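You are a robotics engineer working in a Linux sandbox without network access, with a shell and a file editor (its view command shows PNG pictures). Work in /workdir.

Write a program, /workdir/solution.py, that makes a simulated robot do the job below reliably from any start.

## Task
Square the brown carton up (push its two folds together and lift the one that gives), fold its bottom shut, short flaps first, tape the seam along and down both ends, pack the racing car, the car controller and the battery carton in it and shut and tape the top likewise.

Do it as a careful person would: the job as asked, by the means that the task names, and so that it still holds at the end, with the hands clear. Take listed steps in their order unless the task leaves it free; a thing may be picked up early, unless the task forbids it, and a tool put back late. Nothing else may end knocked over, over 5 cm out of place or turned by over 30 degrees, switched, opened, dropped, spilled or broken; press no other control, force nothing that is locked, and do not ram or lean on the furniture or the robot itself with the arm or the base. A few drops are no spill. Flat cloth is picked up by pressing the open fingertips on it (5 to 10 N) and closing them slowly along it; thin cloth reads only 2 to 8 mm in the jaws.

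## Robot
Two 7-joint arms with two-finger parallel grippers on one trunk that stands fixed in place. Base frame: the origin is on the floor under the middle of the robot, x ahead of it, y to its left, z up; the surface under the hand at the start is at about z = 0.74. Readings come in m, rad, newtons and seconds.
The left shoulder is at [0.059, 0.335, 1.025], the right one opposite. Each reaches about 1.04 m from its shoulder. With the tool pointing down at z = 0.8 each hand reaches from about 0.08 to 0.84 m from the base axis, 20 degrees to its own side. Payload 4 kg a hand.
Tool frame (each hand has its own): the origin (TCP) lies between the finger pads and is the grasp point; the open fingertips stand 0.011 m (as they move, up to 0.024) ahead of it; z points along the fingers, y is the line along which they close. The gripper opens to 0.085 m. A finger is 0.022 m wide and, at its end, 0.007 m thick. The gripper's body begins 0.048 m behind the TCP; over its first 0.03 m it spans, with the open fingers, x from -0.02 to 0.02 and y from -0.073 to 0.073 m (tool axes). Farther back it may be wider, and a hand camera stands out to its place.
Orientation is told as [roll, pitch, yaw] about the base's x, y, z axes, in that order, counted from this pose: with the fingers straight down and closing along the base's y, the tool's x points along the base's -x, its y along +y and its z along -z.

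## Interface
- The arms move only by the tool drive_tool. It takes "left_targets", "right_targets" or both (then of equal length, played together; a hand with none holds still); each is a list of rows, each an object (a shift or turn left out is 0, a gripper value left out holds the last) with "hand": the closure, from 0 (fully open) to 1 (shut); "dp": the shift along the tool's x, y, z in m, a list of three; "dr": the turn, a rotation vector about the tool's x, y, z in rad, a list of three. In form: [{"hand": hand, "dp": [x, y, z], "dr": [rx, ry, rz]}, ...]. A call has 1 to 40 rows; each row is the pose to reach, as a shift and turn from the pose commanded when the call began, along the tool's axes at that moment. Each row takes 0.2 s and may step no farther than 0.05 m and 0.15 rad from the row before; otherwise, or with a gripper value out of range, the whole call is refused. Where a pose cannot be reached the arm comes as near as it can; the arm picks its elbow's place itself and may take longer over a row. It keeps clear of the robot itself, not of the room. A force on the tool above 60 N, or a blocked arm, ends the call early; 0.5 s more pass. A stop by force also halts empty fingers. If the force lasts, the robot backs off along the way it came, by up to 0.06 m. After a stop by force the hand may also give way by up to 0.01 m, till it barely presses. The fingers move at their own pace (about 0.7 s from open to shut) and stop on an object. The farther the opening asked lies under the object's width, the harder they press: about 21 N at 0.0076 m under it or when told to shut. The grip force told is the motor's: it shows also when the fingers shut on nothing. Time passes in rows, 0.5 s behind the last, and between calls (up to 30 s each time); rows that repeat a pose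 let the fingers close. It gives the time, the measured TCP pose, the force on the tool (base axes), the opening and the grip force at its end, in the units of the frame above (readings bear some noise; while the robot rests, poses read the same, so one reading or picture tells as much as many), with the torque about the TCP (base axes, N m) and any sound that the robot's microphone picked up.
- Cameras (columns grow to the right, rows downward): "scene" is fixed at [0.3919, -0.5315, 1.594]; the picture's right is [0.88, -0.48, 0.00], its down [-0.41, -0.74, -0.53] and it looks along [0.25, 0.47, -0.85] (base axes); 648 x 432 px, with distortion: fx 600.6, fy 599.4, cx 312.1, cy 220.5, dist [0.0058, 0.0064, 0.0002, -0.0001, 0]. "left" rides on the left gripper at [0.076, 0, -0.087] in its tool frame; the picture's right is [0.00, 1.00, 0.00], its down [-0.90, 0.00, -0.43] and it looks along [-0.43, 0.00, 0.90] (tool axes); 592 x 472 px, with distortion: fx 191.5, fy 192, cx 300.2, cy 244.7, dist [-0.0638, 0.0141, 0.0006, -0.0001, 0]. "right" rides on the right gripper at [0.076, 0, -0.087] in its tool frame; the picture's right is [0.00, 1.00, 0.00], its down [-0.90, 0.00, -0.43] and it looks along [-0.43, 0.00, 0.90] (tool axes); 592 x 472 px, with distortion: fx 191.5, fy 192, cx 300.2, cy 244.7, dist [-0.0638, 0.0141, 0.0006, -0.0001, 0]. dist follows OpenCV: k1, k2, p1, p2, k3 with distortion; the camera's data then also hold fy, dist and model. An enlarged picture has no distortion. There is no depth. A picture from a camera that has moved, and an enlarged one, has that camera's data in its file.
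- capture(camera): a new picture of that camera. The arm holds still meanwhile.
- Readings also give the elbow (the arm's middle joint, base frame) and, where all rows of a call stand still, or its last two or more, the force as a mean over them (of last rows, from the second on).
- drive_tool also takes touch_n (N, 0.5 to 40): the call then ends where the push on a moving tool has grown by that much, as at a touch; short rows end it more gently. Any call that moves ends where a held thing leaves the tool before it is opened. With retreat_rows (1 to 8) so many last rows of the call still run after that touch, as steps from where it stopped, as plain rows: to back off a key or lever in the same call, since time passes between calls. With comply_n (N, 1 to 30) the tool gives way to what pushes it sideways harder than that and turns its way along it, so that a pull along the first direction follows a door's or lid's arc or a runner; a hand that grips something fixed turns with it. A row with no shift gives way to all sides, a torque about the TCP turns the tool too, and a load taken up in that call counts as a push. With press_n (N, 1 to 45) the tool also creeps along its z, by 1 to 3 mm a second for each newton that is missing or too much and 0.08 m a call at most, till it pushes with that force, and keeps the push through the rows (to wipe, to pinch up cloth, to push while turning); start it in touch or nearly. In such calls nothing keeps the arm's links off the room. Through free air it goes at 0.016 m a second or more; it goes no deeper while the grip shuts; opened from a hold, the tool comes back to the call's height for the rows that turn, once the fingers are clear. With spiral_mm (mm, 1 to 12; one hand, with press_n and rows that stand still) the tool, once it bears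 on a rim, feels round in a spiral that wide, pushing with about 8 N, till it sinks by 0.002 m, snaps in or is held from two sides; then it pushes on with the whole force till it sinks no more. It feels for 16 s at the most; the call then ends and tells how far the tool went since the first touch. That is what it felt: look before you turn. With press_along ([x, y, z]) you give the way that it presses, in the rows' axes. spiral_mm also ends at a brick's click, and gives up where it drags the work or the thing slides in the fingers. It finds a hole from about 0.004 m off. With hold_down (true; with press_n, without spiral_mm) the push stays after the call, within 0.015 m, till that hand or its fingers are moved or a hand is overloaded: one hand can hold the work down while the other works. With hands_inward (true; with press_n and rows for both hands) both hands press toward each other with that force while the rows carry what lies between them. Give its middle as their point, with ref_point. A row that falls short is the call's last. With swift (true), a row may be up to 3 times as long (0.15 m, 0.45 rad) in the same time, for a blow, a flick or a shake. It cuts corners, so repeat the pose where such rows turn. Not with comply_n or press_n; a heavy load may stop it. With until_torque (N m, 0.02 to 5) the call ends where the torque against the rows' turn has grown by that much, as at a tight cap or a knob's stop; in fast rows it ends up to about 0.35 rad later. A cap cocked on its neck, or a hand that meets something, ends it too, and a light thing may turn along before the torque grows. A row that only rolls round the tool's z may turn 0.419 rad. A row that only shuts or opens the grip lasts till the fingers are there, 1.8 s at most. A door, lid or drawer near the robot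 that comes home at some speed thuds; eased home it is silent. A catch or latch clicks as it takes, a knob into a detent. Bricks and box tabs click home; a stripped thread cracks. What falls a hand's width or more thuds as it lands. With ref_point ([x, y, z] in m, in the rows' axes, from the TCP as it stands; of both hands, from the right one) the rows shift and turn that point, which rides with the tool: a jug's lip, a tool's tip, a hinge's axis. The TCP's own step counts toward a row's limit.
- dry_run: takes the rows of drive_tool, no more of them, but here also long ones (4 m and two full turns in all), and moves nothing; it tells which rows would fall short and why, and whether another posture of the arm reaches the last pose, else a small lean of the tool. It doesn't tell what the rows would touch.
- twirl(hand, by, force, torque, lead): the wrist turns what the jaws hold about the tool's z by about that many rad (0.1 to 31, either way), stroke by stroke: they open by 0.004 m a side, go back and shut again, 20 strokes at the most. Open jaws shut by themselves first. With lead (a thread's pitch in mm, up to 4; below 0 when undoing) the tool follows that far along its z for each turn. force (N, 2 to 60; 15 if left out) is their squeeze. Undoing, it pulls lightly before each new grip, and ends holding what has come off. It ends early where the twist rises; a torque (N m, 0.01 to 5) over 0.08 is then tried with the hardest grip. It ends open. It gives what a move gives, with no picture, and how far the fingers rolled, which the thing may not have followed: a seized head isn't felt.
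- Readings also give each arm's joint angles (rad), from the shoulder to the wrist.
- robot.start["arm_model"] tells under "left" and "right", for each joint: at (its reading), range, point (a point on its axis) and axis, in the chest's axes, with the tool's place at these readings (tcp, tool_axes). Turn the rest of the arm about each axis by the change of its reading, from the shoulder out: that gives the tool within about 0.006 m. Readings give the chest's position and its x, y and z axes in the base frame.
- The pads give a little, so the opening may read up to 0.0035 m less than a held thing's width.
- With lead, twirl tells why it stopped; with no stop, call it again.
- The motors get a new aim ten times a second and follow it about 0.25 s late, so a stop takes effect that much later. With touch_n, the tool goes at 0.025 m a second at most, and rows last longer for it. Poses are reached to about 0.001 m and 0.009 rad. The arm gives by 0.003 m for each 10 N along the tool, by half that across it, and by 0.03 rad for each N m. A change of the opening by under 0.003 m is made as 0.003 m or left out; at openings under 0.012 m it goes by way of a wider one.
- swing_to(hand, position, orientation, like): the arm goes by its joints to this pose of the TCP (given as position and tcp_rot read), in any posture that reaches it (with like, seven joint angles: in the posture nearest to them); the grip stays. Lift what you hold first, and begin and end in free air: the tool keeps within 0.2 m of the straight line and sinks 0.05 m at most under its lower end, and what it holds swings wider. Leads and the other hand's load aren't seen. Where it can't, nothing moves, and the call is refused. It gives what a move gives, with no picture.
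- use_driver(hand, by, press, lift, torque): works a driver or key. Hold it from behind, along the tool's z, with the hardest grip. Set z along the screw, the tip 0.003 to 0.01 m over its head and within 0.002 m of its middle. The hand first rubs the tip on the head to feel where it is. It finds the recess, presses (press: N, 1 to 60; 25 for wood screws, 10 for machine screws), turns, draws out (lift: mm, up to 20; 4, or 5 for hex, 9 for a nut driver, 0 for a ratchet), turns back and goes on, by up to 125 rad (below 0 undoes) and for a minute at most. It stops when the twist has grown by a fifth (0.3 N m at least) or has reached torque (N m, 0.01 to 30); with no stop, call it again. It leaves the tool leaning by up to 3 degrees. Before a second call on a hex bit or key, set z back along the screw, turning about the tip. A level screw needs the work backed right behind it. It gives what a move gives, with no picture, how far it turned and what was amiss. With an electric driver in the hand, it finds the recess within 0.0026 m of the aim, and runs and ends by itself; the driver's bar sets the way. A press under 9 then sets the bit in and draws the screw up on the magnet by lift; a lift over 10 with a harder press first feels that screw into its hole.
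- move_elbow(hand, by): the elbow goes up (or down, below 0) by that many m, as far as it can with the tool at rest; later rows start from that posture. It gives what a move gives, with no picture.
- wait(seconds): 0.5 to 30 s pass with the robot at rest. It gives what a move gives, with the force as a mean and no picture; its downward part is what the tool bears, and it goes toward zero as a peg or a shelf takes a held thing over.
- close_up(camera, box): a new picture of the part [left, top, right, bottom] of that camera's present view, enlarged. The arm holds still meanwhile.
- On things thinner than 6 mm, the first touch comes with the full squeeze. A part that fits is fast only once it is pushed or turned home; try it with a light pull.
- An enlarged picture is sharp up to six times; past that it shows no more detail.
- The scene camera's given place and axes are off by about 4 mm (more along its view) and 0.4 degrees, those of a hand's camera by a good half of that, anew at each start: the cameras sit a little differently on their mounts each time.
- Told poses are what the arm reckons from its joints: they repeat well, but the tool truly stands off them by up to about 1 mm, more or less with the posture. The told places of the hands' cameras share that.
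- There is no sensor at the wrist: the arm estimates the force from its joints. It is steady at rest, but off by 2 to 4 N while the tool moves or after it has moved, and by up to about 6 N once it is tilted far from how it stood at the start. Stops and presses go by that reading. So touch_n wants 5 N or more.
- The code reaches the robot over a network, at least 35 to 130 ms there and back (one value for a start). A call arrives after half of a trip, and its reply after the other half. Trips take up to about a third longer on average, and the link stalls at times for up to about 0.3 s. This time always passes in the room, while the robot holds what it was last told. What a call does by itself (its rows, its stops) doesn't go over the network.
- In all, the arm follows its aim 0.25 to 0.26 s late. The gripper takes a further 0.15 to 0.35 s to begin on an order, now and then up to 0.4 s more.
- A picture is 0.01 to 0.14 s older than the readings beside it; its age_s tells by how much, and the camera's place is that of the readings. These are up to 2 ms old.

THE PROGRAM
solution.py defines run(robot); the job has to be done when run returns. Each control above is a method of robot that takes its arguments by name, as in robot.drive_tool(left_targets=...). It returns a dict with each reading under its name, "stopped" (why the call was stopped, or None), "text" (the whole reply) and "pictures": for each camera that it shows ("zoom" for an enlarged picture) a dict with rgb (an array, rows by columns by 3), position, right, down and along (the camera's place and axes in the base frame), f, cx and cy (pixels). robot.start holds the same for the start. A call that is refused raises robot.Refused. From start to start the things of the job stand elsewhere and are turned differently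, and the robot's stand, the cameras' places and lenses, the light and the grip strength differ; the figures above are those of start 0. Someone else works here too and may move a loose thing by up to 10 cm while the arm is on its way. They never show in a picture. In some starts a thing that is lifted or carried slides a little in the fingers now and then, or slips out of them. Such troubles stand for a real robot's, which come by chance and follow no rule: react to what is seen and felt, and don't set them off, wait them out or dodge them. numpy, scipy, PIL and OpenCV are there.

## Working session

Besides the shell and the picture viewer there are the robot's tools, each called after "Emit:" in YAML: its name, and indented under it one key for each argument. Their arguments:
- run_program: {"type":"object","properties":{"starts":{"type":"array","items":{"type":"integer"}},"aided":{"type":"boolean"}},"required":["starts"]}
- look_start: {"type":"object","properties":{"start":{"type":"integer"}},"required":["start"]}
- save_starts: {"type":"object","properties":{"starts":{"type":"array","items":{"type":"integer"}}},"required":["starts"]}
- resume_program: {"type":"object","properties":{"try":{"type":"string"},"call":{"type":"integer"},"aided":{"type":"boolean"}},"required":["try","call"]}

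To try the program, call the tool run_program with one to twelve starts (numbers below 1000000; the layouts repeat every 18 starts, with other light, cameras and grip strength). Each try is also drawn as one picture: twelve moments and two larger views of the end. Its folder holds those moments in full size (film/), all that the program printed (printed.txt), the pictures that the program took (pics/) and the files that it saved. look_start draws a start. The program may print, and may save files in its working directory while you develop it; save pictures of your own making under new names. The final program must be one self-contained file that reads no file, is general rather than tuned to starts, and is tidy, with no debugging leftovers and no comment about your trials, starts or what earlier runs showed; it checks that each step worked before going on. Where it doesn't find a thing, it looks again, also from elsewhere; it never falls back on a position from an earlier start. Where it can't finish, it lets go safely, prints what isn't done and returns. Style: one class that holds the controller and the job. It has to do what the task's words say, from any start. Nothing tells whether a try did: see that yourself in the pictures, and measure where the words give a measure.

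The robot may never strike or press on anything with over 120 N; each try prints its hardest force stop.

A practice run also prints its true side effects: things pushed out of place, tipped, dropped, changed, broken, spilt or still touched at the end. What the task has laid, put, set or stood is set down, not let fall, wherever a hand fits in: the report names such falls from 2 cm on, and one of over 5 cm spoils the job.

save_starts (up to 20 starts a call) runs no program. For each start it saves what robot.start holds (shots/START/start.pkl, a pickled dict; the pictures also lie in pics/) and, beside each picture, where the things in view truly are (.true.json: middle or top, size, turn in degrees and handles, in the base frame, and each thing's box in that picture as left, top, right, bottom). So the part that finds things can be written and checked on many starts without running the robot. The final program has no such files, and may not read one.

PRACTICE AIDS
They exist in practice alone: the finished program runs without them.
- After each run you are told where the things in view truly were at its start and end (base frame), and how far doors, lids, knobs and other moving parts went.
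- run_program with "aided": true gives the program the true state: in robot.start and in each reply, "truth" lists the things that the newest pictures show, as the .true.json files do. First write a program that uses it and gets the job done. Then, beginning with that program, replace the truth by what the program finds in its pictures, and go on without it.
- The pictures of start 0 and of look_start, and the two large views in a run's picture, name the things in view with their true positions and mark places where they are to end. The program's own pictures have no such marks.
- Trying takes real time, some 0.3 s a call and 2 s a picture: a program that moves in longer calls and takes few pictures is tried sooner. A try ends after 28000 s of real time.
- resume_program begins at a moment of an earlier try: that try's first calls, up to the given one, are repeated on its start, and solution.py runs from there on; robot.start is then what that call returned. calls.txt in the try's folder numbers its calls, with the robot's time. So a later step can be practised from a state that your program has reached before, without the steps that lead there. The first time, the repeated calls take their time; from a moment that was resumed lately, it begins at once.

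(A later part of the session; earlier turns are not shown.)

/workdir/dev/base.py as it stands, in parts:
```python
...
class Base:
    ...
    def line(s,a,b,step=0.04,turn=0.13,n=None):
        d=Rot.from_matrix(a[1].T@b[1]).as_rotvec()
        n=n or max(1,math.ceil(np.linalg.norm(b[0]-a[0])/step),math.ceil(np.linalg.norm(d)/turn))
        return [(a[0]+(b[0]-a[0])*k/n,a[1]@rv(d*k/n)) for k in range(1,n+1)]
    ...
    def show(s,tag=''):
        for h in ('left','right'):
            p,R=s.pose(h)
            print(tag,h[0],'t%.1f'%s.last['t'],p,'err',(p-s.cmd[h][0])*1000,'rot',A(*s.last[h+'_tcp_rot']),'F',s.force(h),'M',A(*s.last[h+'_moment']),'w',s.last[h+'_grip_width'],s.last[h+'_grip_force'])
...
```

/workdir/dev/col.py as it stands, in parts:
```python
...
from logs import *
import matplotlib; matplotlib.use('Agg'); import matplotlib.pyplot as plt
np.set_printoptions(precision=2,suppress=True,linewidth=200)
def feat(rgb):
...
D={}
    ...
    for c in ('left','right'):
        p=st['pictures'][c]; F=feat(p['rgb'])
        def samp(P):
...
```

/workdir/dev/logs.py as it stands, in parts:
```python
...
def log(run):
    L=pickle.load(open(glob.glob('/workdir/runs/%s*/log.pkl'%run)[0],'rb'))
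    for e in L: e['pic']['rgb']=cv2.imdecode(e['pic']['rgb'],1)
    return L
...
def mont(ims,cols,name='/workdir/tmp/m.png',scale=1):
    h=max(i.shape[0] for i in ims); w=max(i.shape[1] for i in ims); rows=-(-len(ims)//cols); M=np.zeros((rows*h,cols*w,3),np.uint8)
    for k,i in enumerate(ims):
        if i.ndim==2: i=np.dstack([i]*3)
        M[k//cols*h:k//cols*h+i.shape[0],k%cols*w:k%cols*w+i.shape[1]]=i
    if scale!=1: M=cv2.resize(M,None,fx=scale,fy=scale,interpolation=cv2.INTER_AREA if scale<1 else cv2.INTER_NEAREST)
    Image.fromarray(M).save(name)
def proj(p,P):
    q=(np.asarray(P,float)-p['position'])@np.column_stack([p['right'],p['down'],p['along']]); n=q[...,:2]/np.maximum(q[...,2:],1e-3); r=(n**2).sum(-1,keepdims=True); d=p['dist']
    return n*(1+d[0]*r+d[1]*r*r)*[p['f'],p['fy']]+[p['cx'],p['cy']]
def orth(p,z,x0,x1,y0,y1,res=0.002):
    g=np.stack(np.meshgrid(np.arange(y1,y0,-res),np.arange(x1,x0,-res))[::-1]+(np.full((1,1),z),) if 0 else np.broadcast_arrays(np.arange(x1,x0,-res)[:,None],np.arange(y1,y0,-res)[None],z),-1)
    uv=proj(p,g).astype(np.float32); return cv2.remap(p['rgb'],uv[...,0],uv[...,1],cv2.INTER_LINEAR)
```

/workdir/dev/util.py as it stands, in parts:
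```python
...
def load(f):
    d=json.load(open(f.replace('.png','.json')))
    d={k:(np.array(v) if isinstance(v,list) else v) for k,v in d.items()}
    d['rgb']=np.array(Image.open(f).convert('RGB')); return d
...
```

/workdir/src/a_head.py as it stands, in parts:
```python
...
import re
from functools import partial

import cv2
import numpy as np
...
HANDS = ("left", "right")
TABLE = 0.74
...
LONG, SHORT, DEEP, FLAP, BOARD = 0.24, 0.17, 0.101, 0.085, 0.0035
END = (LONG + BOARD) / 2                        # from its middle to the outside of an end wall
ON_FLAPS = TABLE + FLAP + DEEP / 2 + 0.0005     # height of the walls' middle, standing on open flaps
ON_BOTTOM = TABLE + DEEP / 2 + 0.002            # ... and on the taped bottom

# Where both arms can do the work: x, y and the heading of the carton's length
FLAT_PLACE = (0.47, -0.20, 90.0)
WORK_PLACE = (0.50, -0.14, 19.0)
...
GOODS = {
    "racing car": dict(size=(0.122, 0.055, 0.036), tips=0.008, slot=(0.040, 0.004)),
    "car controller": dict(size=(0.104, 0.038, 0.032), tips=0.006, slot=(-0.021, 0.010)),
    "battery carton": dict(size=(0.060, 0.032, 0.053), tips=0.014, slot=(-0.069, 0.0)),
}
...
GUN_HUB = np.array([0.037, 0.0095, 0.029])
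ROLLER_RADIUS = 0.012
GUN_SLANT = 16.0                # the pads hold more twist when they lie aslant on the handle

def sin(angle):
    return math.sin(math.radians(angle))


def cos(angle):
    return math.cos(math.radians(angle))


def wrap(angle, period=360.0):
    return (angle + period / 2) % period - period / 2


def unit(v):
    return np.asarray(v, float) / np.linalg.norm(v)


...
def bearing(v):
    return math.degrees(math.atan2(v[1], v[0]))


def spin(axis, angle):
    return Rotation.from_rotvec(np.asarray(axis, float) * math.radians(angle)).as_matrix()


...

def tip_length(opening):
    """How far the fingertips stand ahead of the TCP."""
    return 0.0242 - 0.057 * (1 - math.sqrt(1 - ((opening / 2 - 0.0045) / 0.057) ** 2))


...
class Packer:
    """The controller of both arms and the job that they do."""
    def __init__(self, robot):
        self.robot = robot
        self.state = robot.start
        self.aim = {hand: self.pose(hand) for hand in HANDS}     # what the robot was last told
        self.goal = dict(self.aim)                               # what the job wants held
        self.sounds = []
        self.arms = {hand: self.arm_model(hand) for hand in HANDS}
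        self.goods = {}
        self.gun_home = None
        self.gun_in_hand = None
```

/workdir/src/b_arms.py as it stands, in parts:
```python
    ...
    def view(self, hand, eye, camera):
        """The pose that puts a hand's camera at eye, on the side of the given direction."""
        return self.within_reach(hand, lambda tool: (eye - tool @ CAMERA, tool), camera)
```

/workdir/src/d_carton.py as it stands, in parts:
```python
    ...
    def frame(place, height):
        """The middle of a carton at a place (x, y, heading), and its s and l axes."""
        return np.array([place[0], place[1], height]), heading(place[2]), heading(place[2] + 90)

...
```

View /workdir/tmp/m.png

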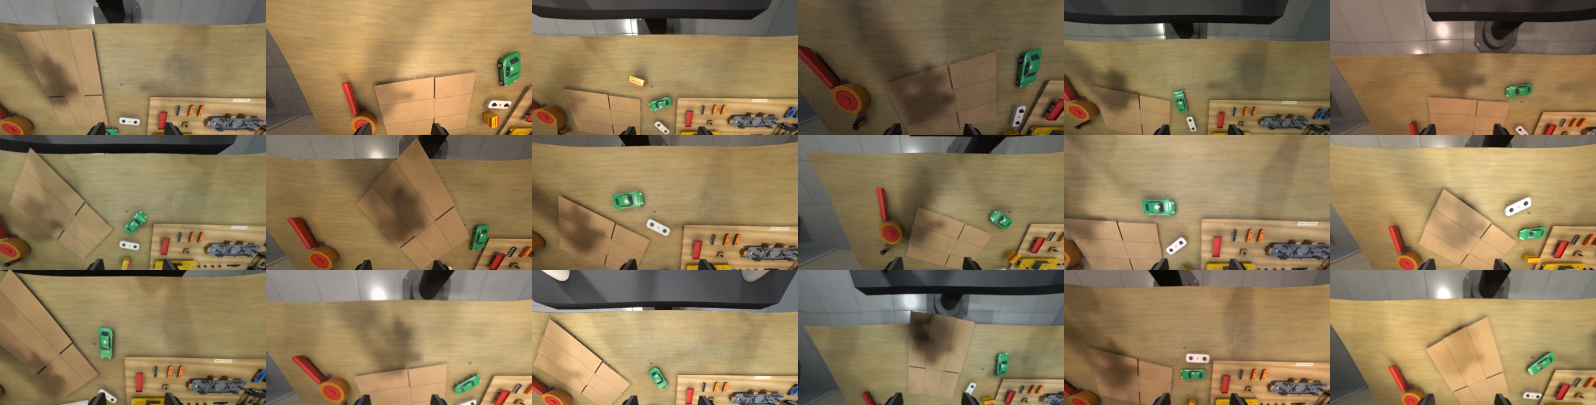

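```bash
cd /workdir && python3 - <<'E'
t=open('dev/col.py').read().replace("import matplotlib; matplotlib.use('Agg'); import matplotlib.pyplot as plt\n","")
t=t[:t.index('fig,ax')]+'''im=np.full((760,900,3),255,np.uint8); f=lambda a,b:(int(330+300*a),int(480-250*b))
for k in np.arange(-1,2,0.25): cv2.line(im,f(k,-2),f(k,3),(220,)*3); cv2.line(im,f(-2,k),f(3,k),(220,)*3); cv2.putText(im,'%.2f'%k,f(k,-1.05),0,0.4,(0,0,0)); cv2.putText(im,'%.2f'%k,f(-1.08,k),0,0.4,(0,0,0))
C=dict(table=(150,150,0),car=(0,170,0),ctl=(0,0,255),bat=(255,0,255),hub=(255,0,0),handle=(120,0,0),roll=(255,140,0),carton=(0,0,0),board=(0,200,200),truck=(120,120,120))
for j,(n,v) in enumerate(D.items()):
    v=np.vstack(v); print(n,len(v),np.percentile(v,[2,50,98],axis=0).T.ravel())
    if n in C:
        for a,b,_ in v: cv2.circle(im,f(a,b),2,C[n],-1)
        cv2.putText(im,n,(60,20*j),0,0.6,C[n],2)
mont([im],1)
'''
open('dev/col.py','w').write(t)
E
python3 dev/col.py
```

```text
ref 72 [0.07 0.15 0.25 0.29 0.36 0.43 4.8  5.03 5.29]
table 9502 [-0.51 -0.    0.1  -0.08  0.    0.14 -0.62  0.    0.25]
car 249 [-1.23 -0.91 -0.33 -0.34  0.06  0.16 -0.84 -0.04  0.27]
ctl 80 [-0.2  -0.13 -0.06 -0.43 -0.31 -0.25  0.22  0.38  0.58]
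bat 46 [-0.15 -0.02  1.01 -0.09  0.49  1.19 -0.05  0.28  0.54]
hub 17 [ 0.98  1.04  1.2  -0.22 -0.19 -0.12 -0.45 -0.09  0.22]
handle 42 [ 0.64  0.86  1.05 -0.31 -0.25 -0.16 -0.06  0.11  0.32]
roll 20 [ 0.26  0.31  0.47  0.38  0.6   0.73 -0.48 -0.05  0.22]
carton 190 [ 0.02  0.07  0.11 -0.07 -0.02  0.03 -0.7   0.02  0.25]
board 103 [ 0.02  0.06  0.09 -0.01  0.03  0.07 -0.11  0.1   0.27]Traceback (most recent call last):
  File "/workdir/dev/col.py", line 34, in <module>
    v=np.vstack(v); print(n,len(v),np.percentile(v,[2,50,98],axis=0).T.ravel())
                                   ~~~~~~~~~~~~~^^^^^^^^^^^^^^^^^^^^
    return _quantile_unchecked(
        a, q, axis, out, overwrite_input, method, keepdims, weights)
    return _ureduce(a,
                    func=_quantile_ureduce_func,
    ...<5 lines>...
                    overwrite_input=overwrite_input,
                    method=method)
    r = func(a, **kwargs)
    result = _quantile(arr,
                       quantiles=q,
    ...<2 lines>...
                       out=out,
                       weights=wgt)
    slices_having_nans = np.isnan(arr[-1, ...])
                                  ~~~^^^^^^^^^
IndexError: index -1 is out of bounds for axis 0 with size 0
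```

View /workdir/tmp/m.png

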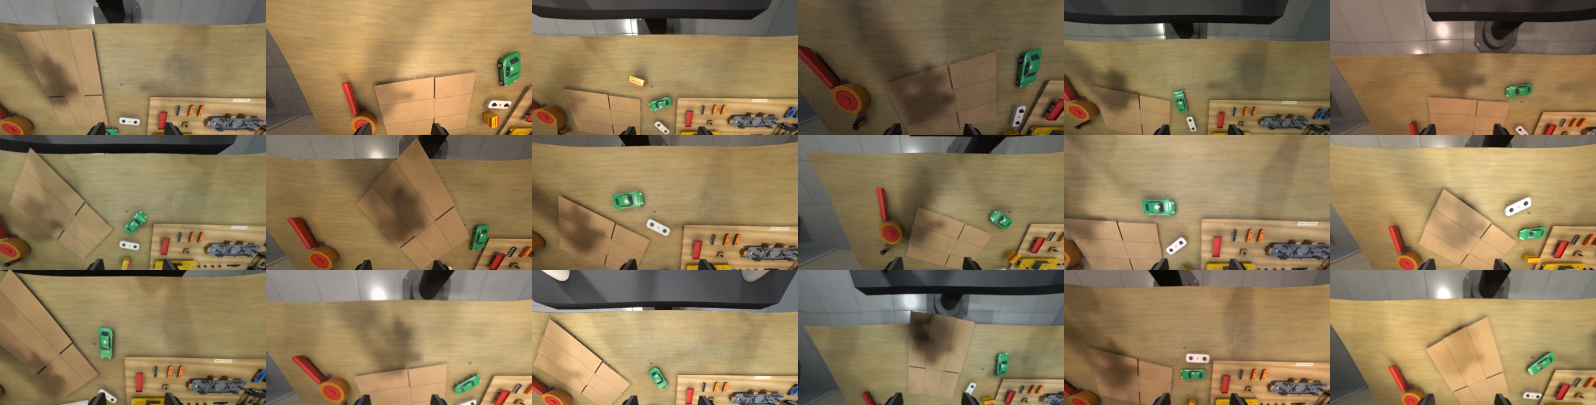

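```bash
cd /workdir
python3 - <<'E'
import sys; sys.path.insert(0,'/workdir/dev')
from logs import *
ims=[]
for run in ('054','055_start16'):
  for e in log(run):
    n={'gun':'red tape gun'}.get(e['tag'],e['tag'])
    if n in e['truth'] and n!='brown carton' and len(ims)<16:
        c=e['truth'][n]['centre']; r=0.18 if 'gun' in n else 0.09
        ims.append(orth(e['pic'],c[2],c[0]-r,c[0]+r-1e-6,c[1]-r,c[1]+r-1e-6,r/110)[:220,:220])
mont(ims,8,scale=0.9)
E
```

```text
(no output)
```

View /workdir/tmp/m.png

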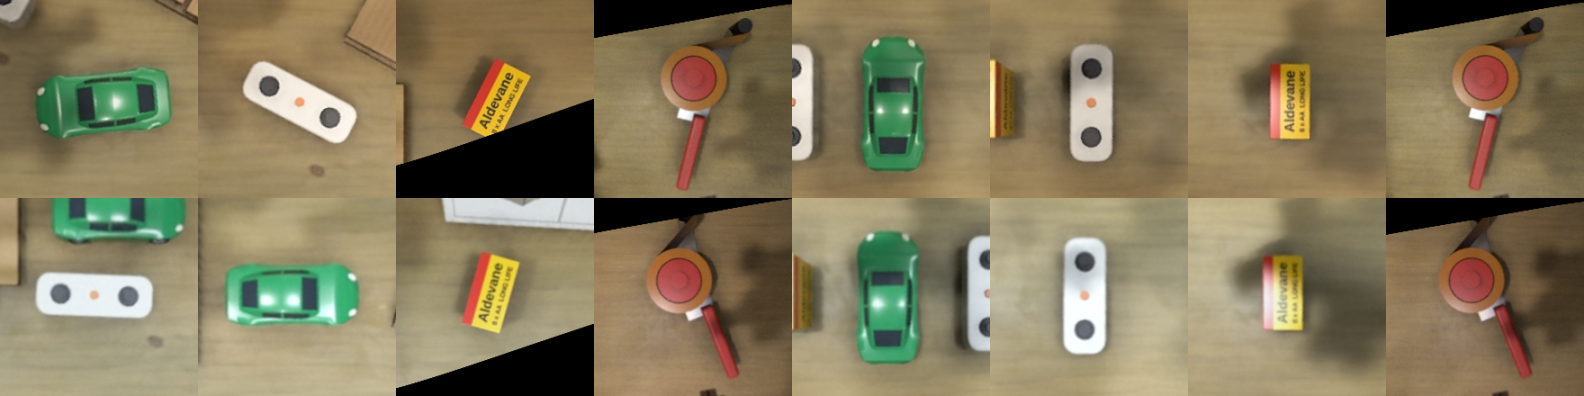

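```bash
cd /workdir && cat > src/c_look.py <<'E'

    # ------------------------------------------------------------------ pictures

    def picture(self, hand):
        return self.developed(hand, self.robot.capture(camera=hand)["pictures"][hand])

    def developed(self, hand, raw):
        """A hand's picture with its camera's true place, and its tints as they differ from the table's.

        The tints are the logarithms of red over green, of green over blue and of the brightness.
        """
        turn = np.column_stack([raw["right"], raw["down"], raw["along"]])
        shift, tilt = self.mounts[hand]
        picture = dict(raw, eye=raw["position"] + turn @ shift, turn=turn @ Rotation.from_rotvec(tilt).as_matrix())
        logs = np.log(cv2.GaussianBlur(raw["rgb"].astype(np.float32), (0, 0), 0.7) + 6)
        picture["tints"] = np.dstack([logs[..., 0] - logs[..., 1], logs[..., 1] - logs[..., 2], logs.mean(axis=2)])
        rows, columns = np.indices(logs.shape[:2])
        right, down = np.abs(columns - raw["cx"]) / raw["f"], (rows - raw["cy"]) / raw["f"]
        tips = 0.06 + 0.1 * min(self.opening(hand) / 0.05, 1)
        picture["clear"] = down < tips + 0.5 * np.maximum(right - 0.15 - 4.5 * self.opening(hand), 0)
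        if hand not in self.table_tints:
            tints, seen = self.plan(picture, (0.55, -0.05, 0), TABLE, (0.25, 0.6), 0.01)
            tints = tints[seen & (tints[..., 1] > 0.2)]
            redness = tints[:, 0] - tints[:, 1]
            self.table_tints[hand] = np.median(tints[redness <= np.percentile(redness, 60)], axis=0)
        picture["tints"] -= self.table_tints[hand]
        return picture

    @staticmethod
    def project(picture, points):
        local = (points - picture["eye"]) @ picture["turn"]
        flat = local[..., :2] / np.maximum(local[..., 2:], 0.001)
        radius = (flat ** 2).sum(axis=-1, keepdims=True)
        bent = flat * (1 + picture["dist"][0] * radius + picture["dist"][1] * radius ** 2)
        return bent * [picture["f"], picture["fy"]] + [picture["cx"], picture["cy"]]

    @staticmethod
    def cast(picture, pixels, height):
        """The points at a height that pixels show."""
        lens = np.array([[picture["f"], 0, picture["cx"]], [0, picture["fy"], picture["cy"]], [0, 0, 1]])
        flat = cv2.undistortPoints(pixels.reshape(-1, 1, 2).astype(float), lens, np.array(picture["dist"]))[:, 0]
        rays = np.column_stack([flat, np.ones(len(flat))]) @ picture["turn"].T
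        return picture["eye"] + rays * (picture["eye"][2] - height) / np.maximum(-rays[:, 2:], 0.01)

    def sample(self, picture, points):
        """The tints on a grid of points, and whether they are in view."""
        pixels = self.project(picture, points).clip(-9, 9999).astype(np.float32)
        return (cv2.remap(picture["tints"], pixels, None, cv2.INTER_LINEAR, borderMode=cv2.BORDER_REPLICATE),
                cv2.remap(picture["clear"].astype(np.uint8), pixels, None, cv2.INTER_NEAREST) > 0)

    def plan(self, picture, place, height, half, step):
        """Samples of a level plane round a place, with rows along its s and columns along its l."""
        middle, s, l = self.frame(place, height)
        along, across = (step * np.arange(-round(size / step), round(size / step) + 1) for size in half)
        return self.sample(picture, middle + along[:, None, None] * s + across[:, None] * l)

    # ------------------------------------------------------------------ finding things by their outline

    def blobs(self, picture, mask, height, least, most):
        """Outlines, in pixels, of the patches over the table whose area at a height lies within limits."""
        mask = cv2.morphologyEx((mask & picture["clear"]).astype(np.uint8), cv2.MORPH_CLOSE, np.ones((3, 3)))
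        for outline in cv2.findContours(mask, cv2.RETR_EXTERNAL, cv2.CHAIN_APPROX_NONE)[0]:
            if len(outline) > 20:
                outline = outline[:, 0].astype(float)
                points = self.cast(picture, outline, height)[:, :2].astype(np.float32)
                middle = points.mean(axis=0)
                if (least < cv2.contourArea(cv2.convexHull(points)) < most
                        and 0.15 < middle[0] < 1.0 and abs(middle[1]) < 0.8):
                    yield outline, points

    def overhang(self, picture, outline, body):
        """How far, in pixels, the points of an outline lie outside the silhouette of a convex body."""
        points = self.project(picture, body)
        hull = points[cv2.convexHull(points.astype(np.float32), returnPoints=False).ravel()]
        sides = np.roll(hull, -1, axis=0) - hull
        normals = sides[:, ::-1] * [1, -1] / np.linalg.norm(sides, axis=1)[:, None]
        return (outline @ normals.T - (hull * normals).sum(axis=1)).max(axis=1) + 0.5

    def fit(self, picture, parts, place):
        """The place on the table where bodies best fill their outlines, and the mean misfit."""
        def misfit(values):
            origin, turn = np.array([values[0], values[1], TABLE]), spin(Z, values[2])
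            return np.concatenate([self.overhang(picture, outline, origin + body @ turn.T) for outline, body in parts])

        result = least_squares(misfit, place, x_scale=[0.001, 0.001, 1], loss="soft_l1", max_nfev=30)
        distance = np.linalg.norm(picture["eye"] - [*result.x[:2], TABLE])
        return tuple(result.x), np.abs(result.fun).mean() * distance / picture["f"]

    def see_good(self, picture, name):
        """The place of one of the goods and its length, width and height as it lies, or None."""
        red, yellow, bright = np.moveaxis(picture["tints"], 2, 0)
        mask = {"racing car": (red < -0.35) & (bright > -1.5),
                "car controller": (red + yellow < -0.27) & (red > -0.3) & (bright > -0.5),
                "battery carton": ((yellow > 0.35) | (red > 0.3)) & (bright > -1.0)}[name]
        length, width, height = GOODS[name]["size"]
        found = []
        for outline, points in self.blobs(picture, mask, TABLE + height / 2, 0.6 * length * width, 5 * length * width):
            inside = cv2.fillPoly(np.zeros(mask.shape, np.uint8), [cv2.convexHull(outline.astype(np.int32))], 1)
            rim = (cv2.dilate(inside, np.ones((9, 9))) > cv2.dilate(inside, np.ones((5, 5)))) & picture["clear"]
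            if np.mean(np.abs(yellow[rim]) < 0.22) < 0.55:
                continue
            if name == "battery carton" and not (np.mean(red[inside > 0] > 0.3) > 0.04 < np.mean(yellow[inside > 0] > 0.35) - 0.2):
                continue
            middle, sides, angle = cv2.minAreaRect(points)
            for size, doubt in ((length, width, height), 0), ((length, height, width), 0.0008), ((height, width, length), 0.001):
                for turn in (0, 90) if name == "battery carton" else (90 * (sides[1] > sides[0]),):
                    if size[2] < 0.07:
                        place, misfit = self.fit(picture, [(outline, good_body(name, size))], (*middle, angle + turn))
                        found.append((misfit + doubt, place, size))
        misfit, place, size = min(found, default=(1, None, None))
        self.misfit = misfit
        return (place, size) if misfit < 0.004 else None

    def gun_parts(self, picture):
        """Outlines of the red things in a picture that may be the gun's hub or handle."""
        red, yellow, _ = np.moveaxis(picture["tints"], 2, 0)
        return (red - yellow > 0.55) & (red > 0.35)

    def see_gun(self, picture):
        """The place of the tape gun, lying on its side plate, or None."""
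        patches = list(self.blobs(picture, self.gun_parts(picture), TABLE + 0.045, 0.0015, 0.008))
        found = []
        for (hub, hub_points), (handle, handle_points) in permutations(patches, 2):
            line = hub_points.mean(axis=0) - handle_points.mean(axis=0)
            if 0.09 < np.linalg.norm(line) < 0.17:
                angle = bearing(line) - 12
                guess = hub_points.mean(axis=0) - (spin(Z, angle) @ GUN_HUB)[:2]
                lying = [(hub, HUB_BODY + GUN_HEIGHT * Z), (handle, HANDLE_BODY + GUN_HEIGHT * Z)]
                found.append(self.fit(picture, lying, (*guess, angle))[::-1])
        misfit, place = min(found, default=(1, None))
        self.misfit = misfit
        return place if misfit < 0.003 else None

    # ------------------------------------------------------------------ finding the carton by its top edges

    def edges(self, picture, place, height, half, step):
        """The strength of edges across s and across l on a level plane, and where it is in view."""
        tints, seen = self.plan(picture, place, height, half, step)
        tints = np.dstack([7 * tints[..., 0] - 3 * tints[..., 1], tints[..., 2]])
        seen = cv2.erode(seen.astype(np.uint8), np.ones((5, 5))) > 0
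        sharp, long = max(0.6, 0.0012 / step), 0.008 / step
        slopes = [np.gradient(cv2.GaussianBlur(tints, (0, 0), sigmaX=x, sigmaY=y), axis=axis)
                  for axis, (x, y) in enumerate([(long, sharp), (sharp, long)])]
        return [np.linalg.norm(slope, axis=2) * seen * 0.003 / step for slope in slopes], seen

    def search_top(self, picture, guess, height, size, spread):
        """The place near a guess where the four edges of a level rectangle show best."""
        step, span, best = 0.003, 50, (0, guess)
        a, b = (round(side / 2 / step) for side in size)
        for angle in guess[2] + np.arange(-spread, spread + 1, 2):
            place = (*guess[:2], angle)
            strengths, seen = self.edges(picture, place, height, ((a + span) * step, (b + span) * step), step)
            ends, sides = (cv2.blur(np.where(seen, cv2.dilate(np.minimum(strength / 0.14, 1), np.ones((2, 2))), 0.4), box)
                           for strength, box in zip(strengths, [(2 * b, 1), (1, 2 * a)]))
            n = 2 * span + 1
            scores = np.array([ends[:n, b:b + n], ends[-n:, b:b + n], sides[a:a + n, :n], sides[a:a + n, -n:]])
            score = scores.mean(axis=0) + 0.5 * scores.min(axis=0)
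            i, j = np.unravel_index(score.argmax(), score.shape)
            middle, s, l = self.frame(place, 0)
            best = max(best, (score[i, j], (*(middle + step * ((i - span) * s + (j - span) * l))[:2], angle)))
        self.score = best[0]
        return best[1]

    def refine_top(self, picture, place, height, size):
        """A rectangle's place fitted to its edges, and the least share of a side that bears it out."""
        step, half = 0.001, np.round(np.array(size) * 500).astype(int)
        for window in (9, 6):
            strengths, _ = self.edges(picture, place, height, (half + 15) * step, step)
            rows, offsets, sides = [], [], []
            for axis, sign in product((0, 1), (-1, 1)):
                strength = np.moveaxis(strengths[axis], axis, 0)
                line = half[axis] + 15 + sign * half[axis]
                for at in np.linspace(-0.85, 0.85, 12) * half[1 - axis]:
                    profile = strength[line - window:line + window + 1, half[1 - axis] + 15 + round(at)]
                    if profile.max() > 0.09:
                        weights = np.maximum(profile - 0.5 * profile.max(), 0)
                        offsets.append(weights @ np.arange(-window, window + 1) / weights.sum())
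                        rows.append([1 - axis, axis, math.radians(at) * (2 * axis - 1), sign * half[axis] / 100])
                        sides.append(2 * axis + (sign > 0))
            if len(rows) < 12:
                return place, 0.0
            rows = np.array(rows)
            fit = least_squares(lambda x: np.r_[rows @ x - offsets, 0.3 * x[3]], np.zeros(4), loss="cauchy")
            middle, s, l = self.frame(place, 0)
            place = (*(middle + step * (fit.x[0] * s + fit.x[1] * l))[:2], place[2] + fit.x[2])
        self.scale = fit.x[3]
        return place, np.bincount(sides, np.abs(fit.fun[:-1]) < 3.5, 4).min() / 12

    def see_carton(self, picture, shape, guess, spread=16):
        """The carton's place, or None. The heading of the flat one leads from its long to its short wall."""
        height, size = SHAPES[shape]
        place, share = self.refine_top(picture, self.search_top(picture, guess, height, size, spread), height, size)
        self.share = share
        if share < 0.25:
            return None
        if shape == "flat":
            bright = self.plan(picture, place, height, (0.05, 0.125), 0.001)[0][..., 2]
            profile = np.hstack([bright[:, :60], bright[:, -60:]]).mean(axis=1)
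            behind, ahead = (np.median(part) - part.min() for part in (profile[:31], profile[-31:]))
            self.slit = behind, ahead
            if abs(ahead - behind) < 0.08:
                return None
            place = (*place[:2], wrap(place[2] + 180 * (behind > ahead)))
        return place
E
python3 - <<'E'
p='/workdir/src/a_head.py'; t=open(p).read()
t=t.replace("from functools import partial\n","from functools import partial\nfrom itertools import permutations, product\n")
t=t.replace('''
# Where both arms can do''','''
# Its shapes on the way: the height of its top edges, and their length and width
SHAPES = {
    "flat": (TABLE + 0.009, (LONG + SHORT + 0.003, DEEP + 2 * FLAP)),
    "lying": (TABLE + SHORT + BOARD, (LONG + BOARD, DEEP + 2 * FLAP)),
    "standing": (ON_FLAPS + DEEP / 2 + FLAP - 0.002, (LONG + BOARD, SHORT + BOARD)),
    "bottom up": (ON_FLAPS + (DEEP + BOARD) / 2, (LONG + BOARD, SHORT + BOARD)),
    "open": (ON_BOTTOM + DEEP / 2 + FLAP - 0.002, (LONG + BOARD, SHORT + BOARD)),
    "shut": (ON_BOTTOM + (DEEP + BOARD) / 2, (LONG + BOARD, SHORT + BOARD)),
}

# Where both arms can do''')
t=t.replace('''ROLLER_RADIUS = 0.012
''','''HUB_BODY = GUN_HUB + [[0.038 * math.cos(k * math.pi / 16), 0.038 * math.sin(k * math.pi / 16), 0] for k in range(32)]
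HANDLE_BODY = np.array(list(product((-0.152, -0.020), (-0.0285, -0.0065), (-0.0165, 0.0165))))
GUN_HEIGHT = 0.029
ROLLER_RADIUS = 0.012
''')
t=t.replace('''def tip_length(''','''def good_body(name, size):
    """Corner points of one of the goods that lies with the given length, width and height."""
    corners = np.array(list(product((-0.5, 0.5), (-0.5, 0.5), (0, 1))))
    if name == "battery carton":
        return corners * size
    return np.vstack([corners * size * share for share in ((1, 0.6, 0.55), (0.85, 1, 0.6), (0.45, 0.6, 1))])


def tip_length(''')
t=t.replace('''        self.goods = {}
''','''        self.mounts = {hand: (np.zeros(3), np.zeros(3)) for hand in HANDS}   # each camera's shift and tilt
        self.table_tints = {}
        self.goods = {}
''')
open(p,'w').write(t)
E
cat > dev/per.py <<'E'
import sys,glob,time; sys.path.insert(0,'/workdir/dev')
from logs import *
exec(''.join(open(f).read() for f in sorted(glob.glob('/workdir/src/[a-g]_*.py'))))
np.set_printoptions(precision=1,suppress=True,linewidth=170)
class P(Packer):
    def __init__(s):
        class R: start=pickle.load(open('/workdir/shots/0/start.pkl','rb'))
        Packer.__init__(s,R); s.w=0
    def opening(s,h): return s.w
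    def dev(s,e): s.w=e['w'][e['cam']]; return s.developed(e['cam'],e['pic'])
def true_carton(T,shape):
    t=T.get('brown carton back wall'); A=np.array
    if t is None: return None
    if shape=='flat':
        ax=t['axis']; d=unit([ax[1],-ax[0],0]); c=A(t['pivot'])+0.205*d; return (c[0],c[1],bearing(d))
    a=unit(t['axis']); P=A(t['pivot']); v=A(t['centre'])-P
    d=Rotation.from_rotvec(a*0.00175/0.12).as_matrix()@unit(v-a*(v@a)); th=180-t['now']
    u=-cos(th)*d+sin(th)*np.cross(d,a); C=P+0.12*d-0.085*u
    return (C[0],C[1],bearing(d))
def err(p,t,per=180): return 'None' if p is None else str(np.array([(p[0]-t[0])*1e3,(p[1]-t[1])*1e3,wrap(p[2]-t[2],per)]))
def txy(t): return (*t['centre'][:2],t['yaw'])
E
cat > tmp/t1.py <<'E'
exec(open('/workdir/dev/per.py').read())
for run in ('054','055_start16'):
    s=P(); L=log(run); print(run)
    for i,e in enumerate(L):
        if e['cam']=='scene': continue
        pic=s.dev(e); tag=e['tag'] or (L[i+1]['tag'] if i+1<len(L) and L[i+1]['tag'] in SHAPES else ''); t0=time.time()
        if tag in GOODS:
            r=s.see_good(pic,tag); print(i,tag,err(r and r[0],txy(e['truth'][tag])),r and r[1],'%.1f'%(s.misfit*1e3),'%.1fs'%(time.time()-t0))
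        if tag=='gun': print(i,tag,err(s.see_gun(pic),txy(e['truth']['red tape gun']),360),'%.1f'%(s.misfit*1e3))
        if tag in SHAPES and e['cam']=='right':
            t=true_carton(e['truth'],tag) or true_carton(L[i+1]['truth'],tag)
            r=s.see_carton(pic,tag,(t[0]+0.05,t[1]-0.06,t[2]+7)); print(i,tag,err(r,t,360),'score %.2f share %.2f scale %.1f'%(s.score,s.share,s.scale),np.array(s.slit)*10 if tag=='flat' else '','%.1fs'%(time.time()-t0))
E
python3 tmp/t1.py
```

```text
054
3 racing car [-3.5 -4.2 -0.4] (0.122, 0.055, 0.036) 1.2 0.0s
4 car controller [-3.3 -2.4 -0.4] (0.104, 0.038, 0.032) 1.2 0.0s
5 battery carton [-2.8 -0.4 -0.4] (0.06, 0.032, 0.053) 1.8 0.0s
6 flat [-3.9  0.8 -0.8] score 1.24 share 0.42 scale -0.6 [0.1 4.4] 0.2s
8 flat [-4.2  0.3 -0.9] score 1.34 share 0.50 scale -0.6 [0.2 2.9] 0.2s
10 lying [-3.2  2.6 -0.1] score 1.11 share 0.33 scale 1.9  0.1s
12 standing [-6.9  3.4  0.1] score 1.03 share 0.33 scale 2.7  0.1s
14 standing None score 0.87 share 0.00 scale 3.1  0.1s
16 bottom up None score 0.92 share 0.00 scale 2.0  0.1s
18 gun [-6.3 -0.  -0.5] 2.0
21 bottom up None score 0.80 share 0.00 scale 0.0  0.1s
22 bottom up None score 0.92 share 0.00 scale 2.1  0.1s
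24 open None score 1.00 share 0.00 scale 2.1  0.1s
26 racing car [-4.6 -1.5 -0.4] (0.122, 0.055, 0.036) 1.0 0.0s
27 open None score 0.99 share 0.00 scale 2.1  0.1s
29 car controller [-3.9 -1.9 -0.6] (0.104, 0.038, 0.032) 1.2 0.0s
30 open None score 0.99 share 0.00 scale 2.3  0.1s
32 battery carton None None 5.3 0.1s
33 open None score 0.99 share 0.00 scale 1.4  0.1s
35 shut None score 0.97 share 0.00 scale 1.7  0.1s
37 gun [-5.1  0.3 -0.2] 1.9
055_start16
3 car controller [ 1.3  4.2 -0.2] (0.104, 0.038, 0.032) 1.4 0.0s
4 racing car [2.3 5.1 0.4] (0.122, 0.055, 0.036) 2.1 0.0s
5 battery carton [ 2.5  4.3 -0.4] (0.06, 0.032, 0.053) 0.9 0.0s
6 flat [-5.7 -0.4 -0.6] score 1.31 share 0.42 scale -0.8 [0.4 3.7] 0.2s
8 flat [-5.   0.  -0.6] score 1.29 share 0.42 scale -0.7 [0.3 2.4] 0.2s
10 lying [-2.5  2.3  0.1] score 1.11 share 0.33 scale 1.7  0.1s
12 standing [-6.1  1.6  0.2] score 1.04 share 0.33 scale 1.5  0.1s
14 standing None score 0.89 share 0.00 scale 2.8  0.1s
16 bottom up None score 0.92 share 0.00 scale 1.2  0.1s
18 gun [-5.2  0.4 -0.2] 2.2
21 bottom up None score 0.80 share 0.00 scale -0.0  0.1s
22 bottom up None score 0.93 share 0.00 scale 1.5  0.1s
24 open None score 1.00 share 0.00 scale 1.5  0.1s
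26 racing car [ 0.1  3.  -0.1] (0.122, 0.055, 0.036) 1.4 0.0s
27 open None score 1.00 share 0.00 scale 1.9  0.1s
29 car controller [ 0.7  4.1 -0.3] (0.104, 0.038, 0.032) 1.5 0.0s
30 open None score 1.00 share 0.00 scale 1.8  0.1s
32 battery carton None None 1000.0 0.0s
33 open None score 0.99 share 0.00 scale 2.1  0.1s
35 shut None score 0.98 share 0.00 scale 0.9  0.1s
37 gun [-4.8 -0.7 -0. ] 2.0
```

```bash
cd /workdir && cat > tmp/t2.py <<'E'
exec(open('/workdir/dev/per.py').read())
s=P(); L=log('055_start16'); s.dev(L[0]); s.dev(L[1]); ims=[]
for i,tag in ((8,'flat'),(10,'lying'),(12,'standing'),(14,'standing'),(16,'bottom up'),(24,'open'),(35,'shut')):
    e=L[i]; pic=s.dev(e); t=true_carton(e['truth'],tag) or true_carton(L[i+1]['truth'],tag); h,size=SHAPES[tag]
    rgb,seen=s.plan(dict(pic,tints=pic['rgb']),t,h,(0.225,0.16),0.0015); rgb[~seen]//=3
    st,_=s.edges(pic,t,h,(0.225,0.16),0.0015); E=np.clip(np.dstack([st[0],st[1],0*st[0]])*700,0,255).astype(np.uint8)
    for im in (rgb,E):
        for a,b in product((-1,1),(-1,1)): cv2.circle(im,(int(107+b*size[1]/0.003),int(150+a*size[0]/0.003)),2,(0,255,255),-1)
    ims.append(np.vstack([rgb,E]))
mont(ims,7)
E
python3 tmp/t2.py
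```

```text
(no output)
```

View /workdir/tmp/m.png

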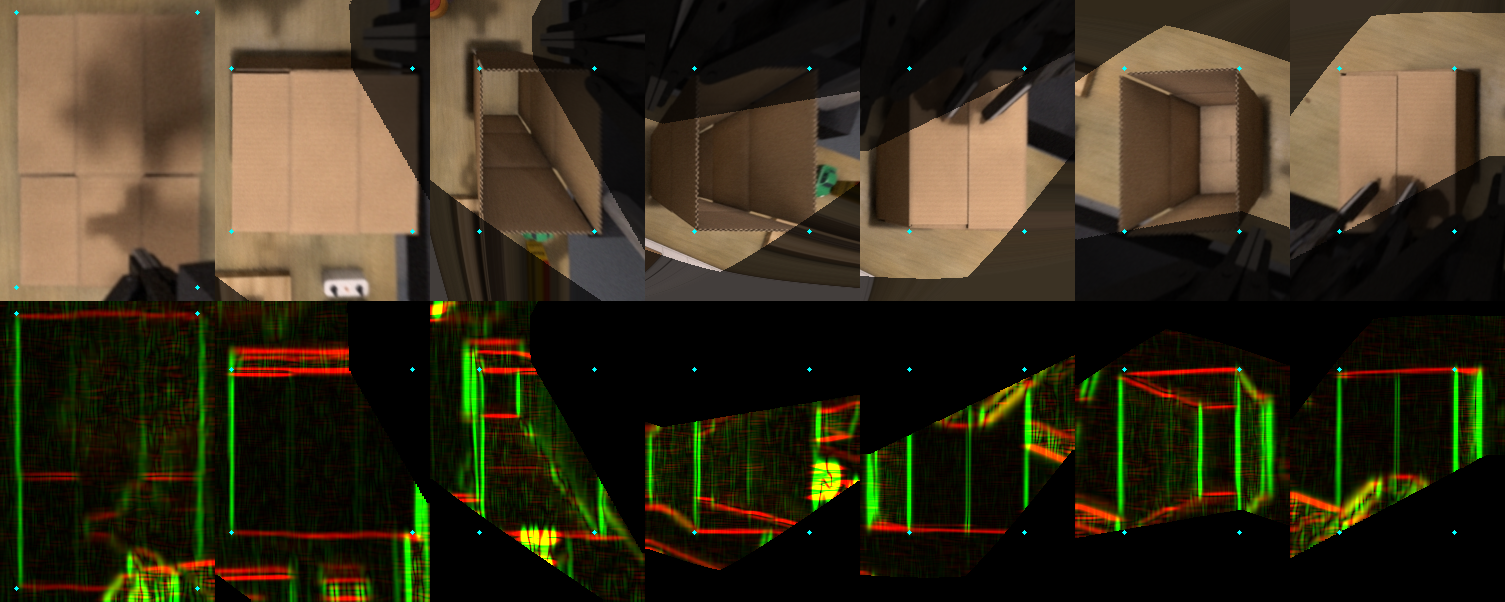

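```bash
cd /workdir && cat > tmp/t2.py <<'E'
exec(open('/workdir/dev/per.py').read())
np.set_printoptions(precision=2,suppress=True,linewidth=170)
for run in ('054','055_start16'):
  s=P(); L=log(run); s.dev(L[0]); s.dev(L[1])
  for i in (5,32):
    e=L[i]; pic=s.dev(e); t=txy(e['truth']['battery carton']); T,_=s.plan(pic,t,0.793,(0.02,0.024),0.004)
    print(run,i); print(np.median(T,0).T)
  print('table by picture',' '.join('%s%.2f,%.2f,%.1f'%(e['cam'][0],*np.median((lambda t,k:t[k])(*s.plan(s.dev(e),(0.45,-0.1,0),0.74,(0.15,0.55),0.01)),0)) for e in L[3:16] if e['cam']!='scene'))
E
python3 tmp/t2.py
```

```text
054 5
[[-0.02 -0.01  0.05  0.05  0.05  0.04  0.04  0.08  1.    0.98  0.06 -0.    0.  ]
 [-0.1  -0.07  0.98  0.76  1.15  0.65  0.87  1.26 -0.13 -0.19 -0.04 -0.04 -0.03]
 [-0.09 -0.17  0.18 -0.08  0.11 -0.03 -0.07  0.07 -0.23 -0.21 -0.51 -0.45 -0.28]]
054 32
[[-0.05 -0.02  0.04  0.05  0.04  0.01  0.01  0.03  0.32  0.26  0.06 -0.05 -0.06]
 [-0.1   0.02  0.61  0.58  0.58  0.23  0.26  0.18 -0.3  -0.35 -0.16 -0.15 -0.13]
 [-0.23 -0.31  0.17 -0.16  0.22  0.1   0.21  0.52  0.44  0.54 -0.25 -0.23 -0.25]]
table by picture l-0.03,-0.06,0.1 l-0.03,-0.06,0.2 lnan,nan,nan r0.00,-0.03,0.1 l-0.04,-0.07,0.3 r0.02,-0.04,-0.0 l0.04,-0.06,0.2 r0.03,-0.05,0.1 l0.10,0.03,-0.6 r0.07,-0.02,-0.4 l0.09,0.02,-0.5 r0.07,-0.03,-0.4 l-0.03,-0.06,0.2
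055_start16 5
[[-0.02 -0.02 -0.02  0.01  0.    0.02  0.    0.01  0.01  0.3   0.99  0.64  0.  ]
 [-0.09 -0.09 -0.1   0.28  0.64  0.76  0.71  0.52  0.81  0.53 -0.19 -0.14 -0.05]
 [ 0.06 -0.01 -0.06  0.02  0.28  0.19  0.29 -0.12  0.26  0.18 -0.1  -0.1  -0.22]]
055_start16 32
[[-0.04 -0.04 -0.03  0.04  0.02 -0.   -0.04 -0.06 -0.09 -0.02  0.01  0.05 -0.03]
 [-0.09 -0.09 -0.08  0.37  0.38  0.25  0.14 -0.07 -0.08 -0.22 -0.33 -0.26 -0.15]
 [-0.32 -0.39 -0.43 -0.16  0.28  0.39  0.5   0.35  0.62  0.65  0.68  0.43  0.18]]
table by picture l-0.03,-0.07,0.2 l-0.03,-0.08,0.3 lnan,nan,nan r0.00,-0.03,0.0 l-0.03,-0.08,0.3 r0.01,-0.04,0.0 l0.04,-0.06,0.2 r0.03,-0.05,0.2 l0.12,0.06,-0.4 r0.08,0.00,-0.5 l0.12,0.06,-0.3 r0.09,0.03,-0.5 l-0.02,-0.07,0.3
numpy/_core/fromnumeric.py:3860: RuntimeWarning: Mean of empty slice.
  return _methods._mean(a, axis=axis, dtype=dtype,
numpy/_core/_methods.py:136: RuntimeWarning: invalid value encountered in divide
  ret = um.true_divide(
```

```bash
cd /workdir && cat > tmp/t2.py <<'E'
exec(open('/workdir/dev/per.py').read())
np.set_printoptions(precision=2,suppress=True,linewidth=170)
s=P(); L=log('055_start16'); s.dev(L[0]); s.dev(L[1]); ims=[]
for i,end,h,pl in ((20,-1,ON_FLAPS,(0.4939,-0.1337,22.3)),(21,1,ON_FLAPS,(0.4939,-0.1337,22.3)),(39,-1,ON_BOTTOM,(0.492,-0.1415,19.7)),(40,1,ON_BOTTOM,(0.492,-0.1415,19.7))):
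    pic=s.dev(L[i]); top,S,l=s.frame(pl,h+(DEEP+BOARD)/2); k=np.arange(-0.11,0.11,0.0005)[:,None,None]
    G=top+end*(END+np.minimum(k,0))*S-np.maximum(k,0)*Z+np.arange(-0.07,0.07,0.0005)[:,None]*l
    T,seen=s.sample(pic,G); rgb=s.sample(dict(pic,tints=pic['rgb']),G)[0]; rgb=np.clip(rgb*(150/np.median(rgb[240:,:,0])),0,255).astype(np.uint8)
    v=T[...,0]+T[...,1]; print(i,(np.median(v[:,110:170],1)-np.median(np.hstack([v[:,40:70],v[:,210:240]]),1))[10::20])
    for y in range(220,440,20): cv2.line(rgb,(0,y),(12,y),(255,255,255),1)
    ims.append(rgb[160:])
mont(ims,4)
E
python3 tmp/t2.py
```

```text
20 [0.3  0.35 0.4  0.45 0.49 0.54 0.57 0.61 0.6  0.59 0.53 0.44 0.51 0.39 0.36 0.33 0.29 0.19 0.1  0.08 0.07 0.11]
21 [ 0.68  0.63  0.64  0.64  0.66  0.68  0.67  0.65  0.61  0.58  0.42  0.48  0.81  0.76  0.76  0.77  0.72  0.48 -0.01 -0.   -0.01  0.  ]
39 [0.31 0.35 0.4  0.43 0.47 0.49 0.53 0.56 0.58 0.57 0.56 0.42 0.43 0.37 0.35 0.33 0.3  0.3  0.39 0.36 0.36 0.3 ]
40 [0.76 0.78 0.73 0.68 0.68 0.61 0.57 0.5  0.5  0.41 0.29 0.28 0.84 0.8  0.77 0.78 0.75 0.73 0.73 0.69 0.65 0.7 ]
```

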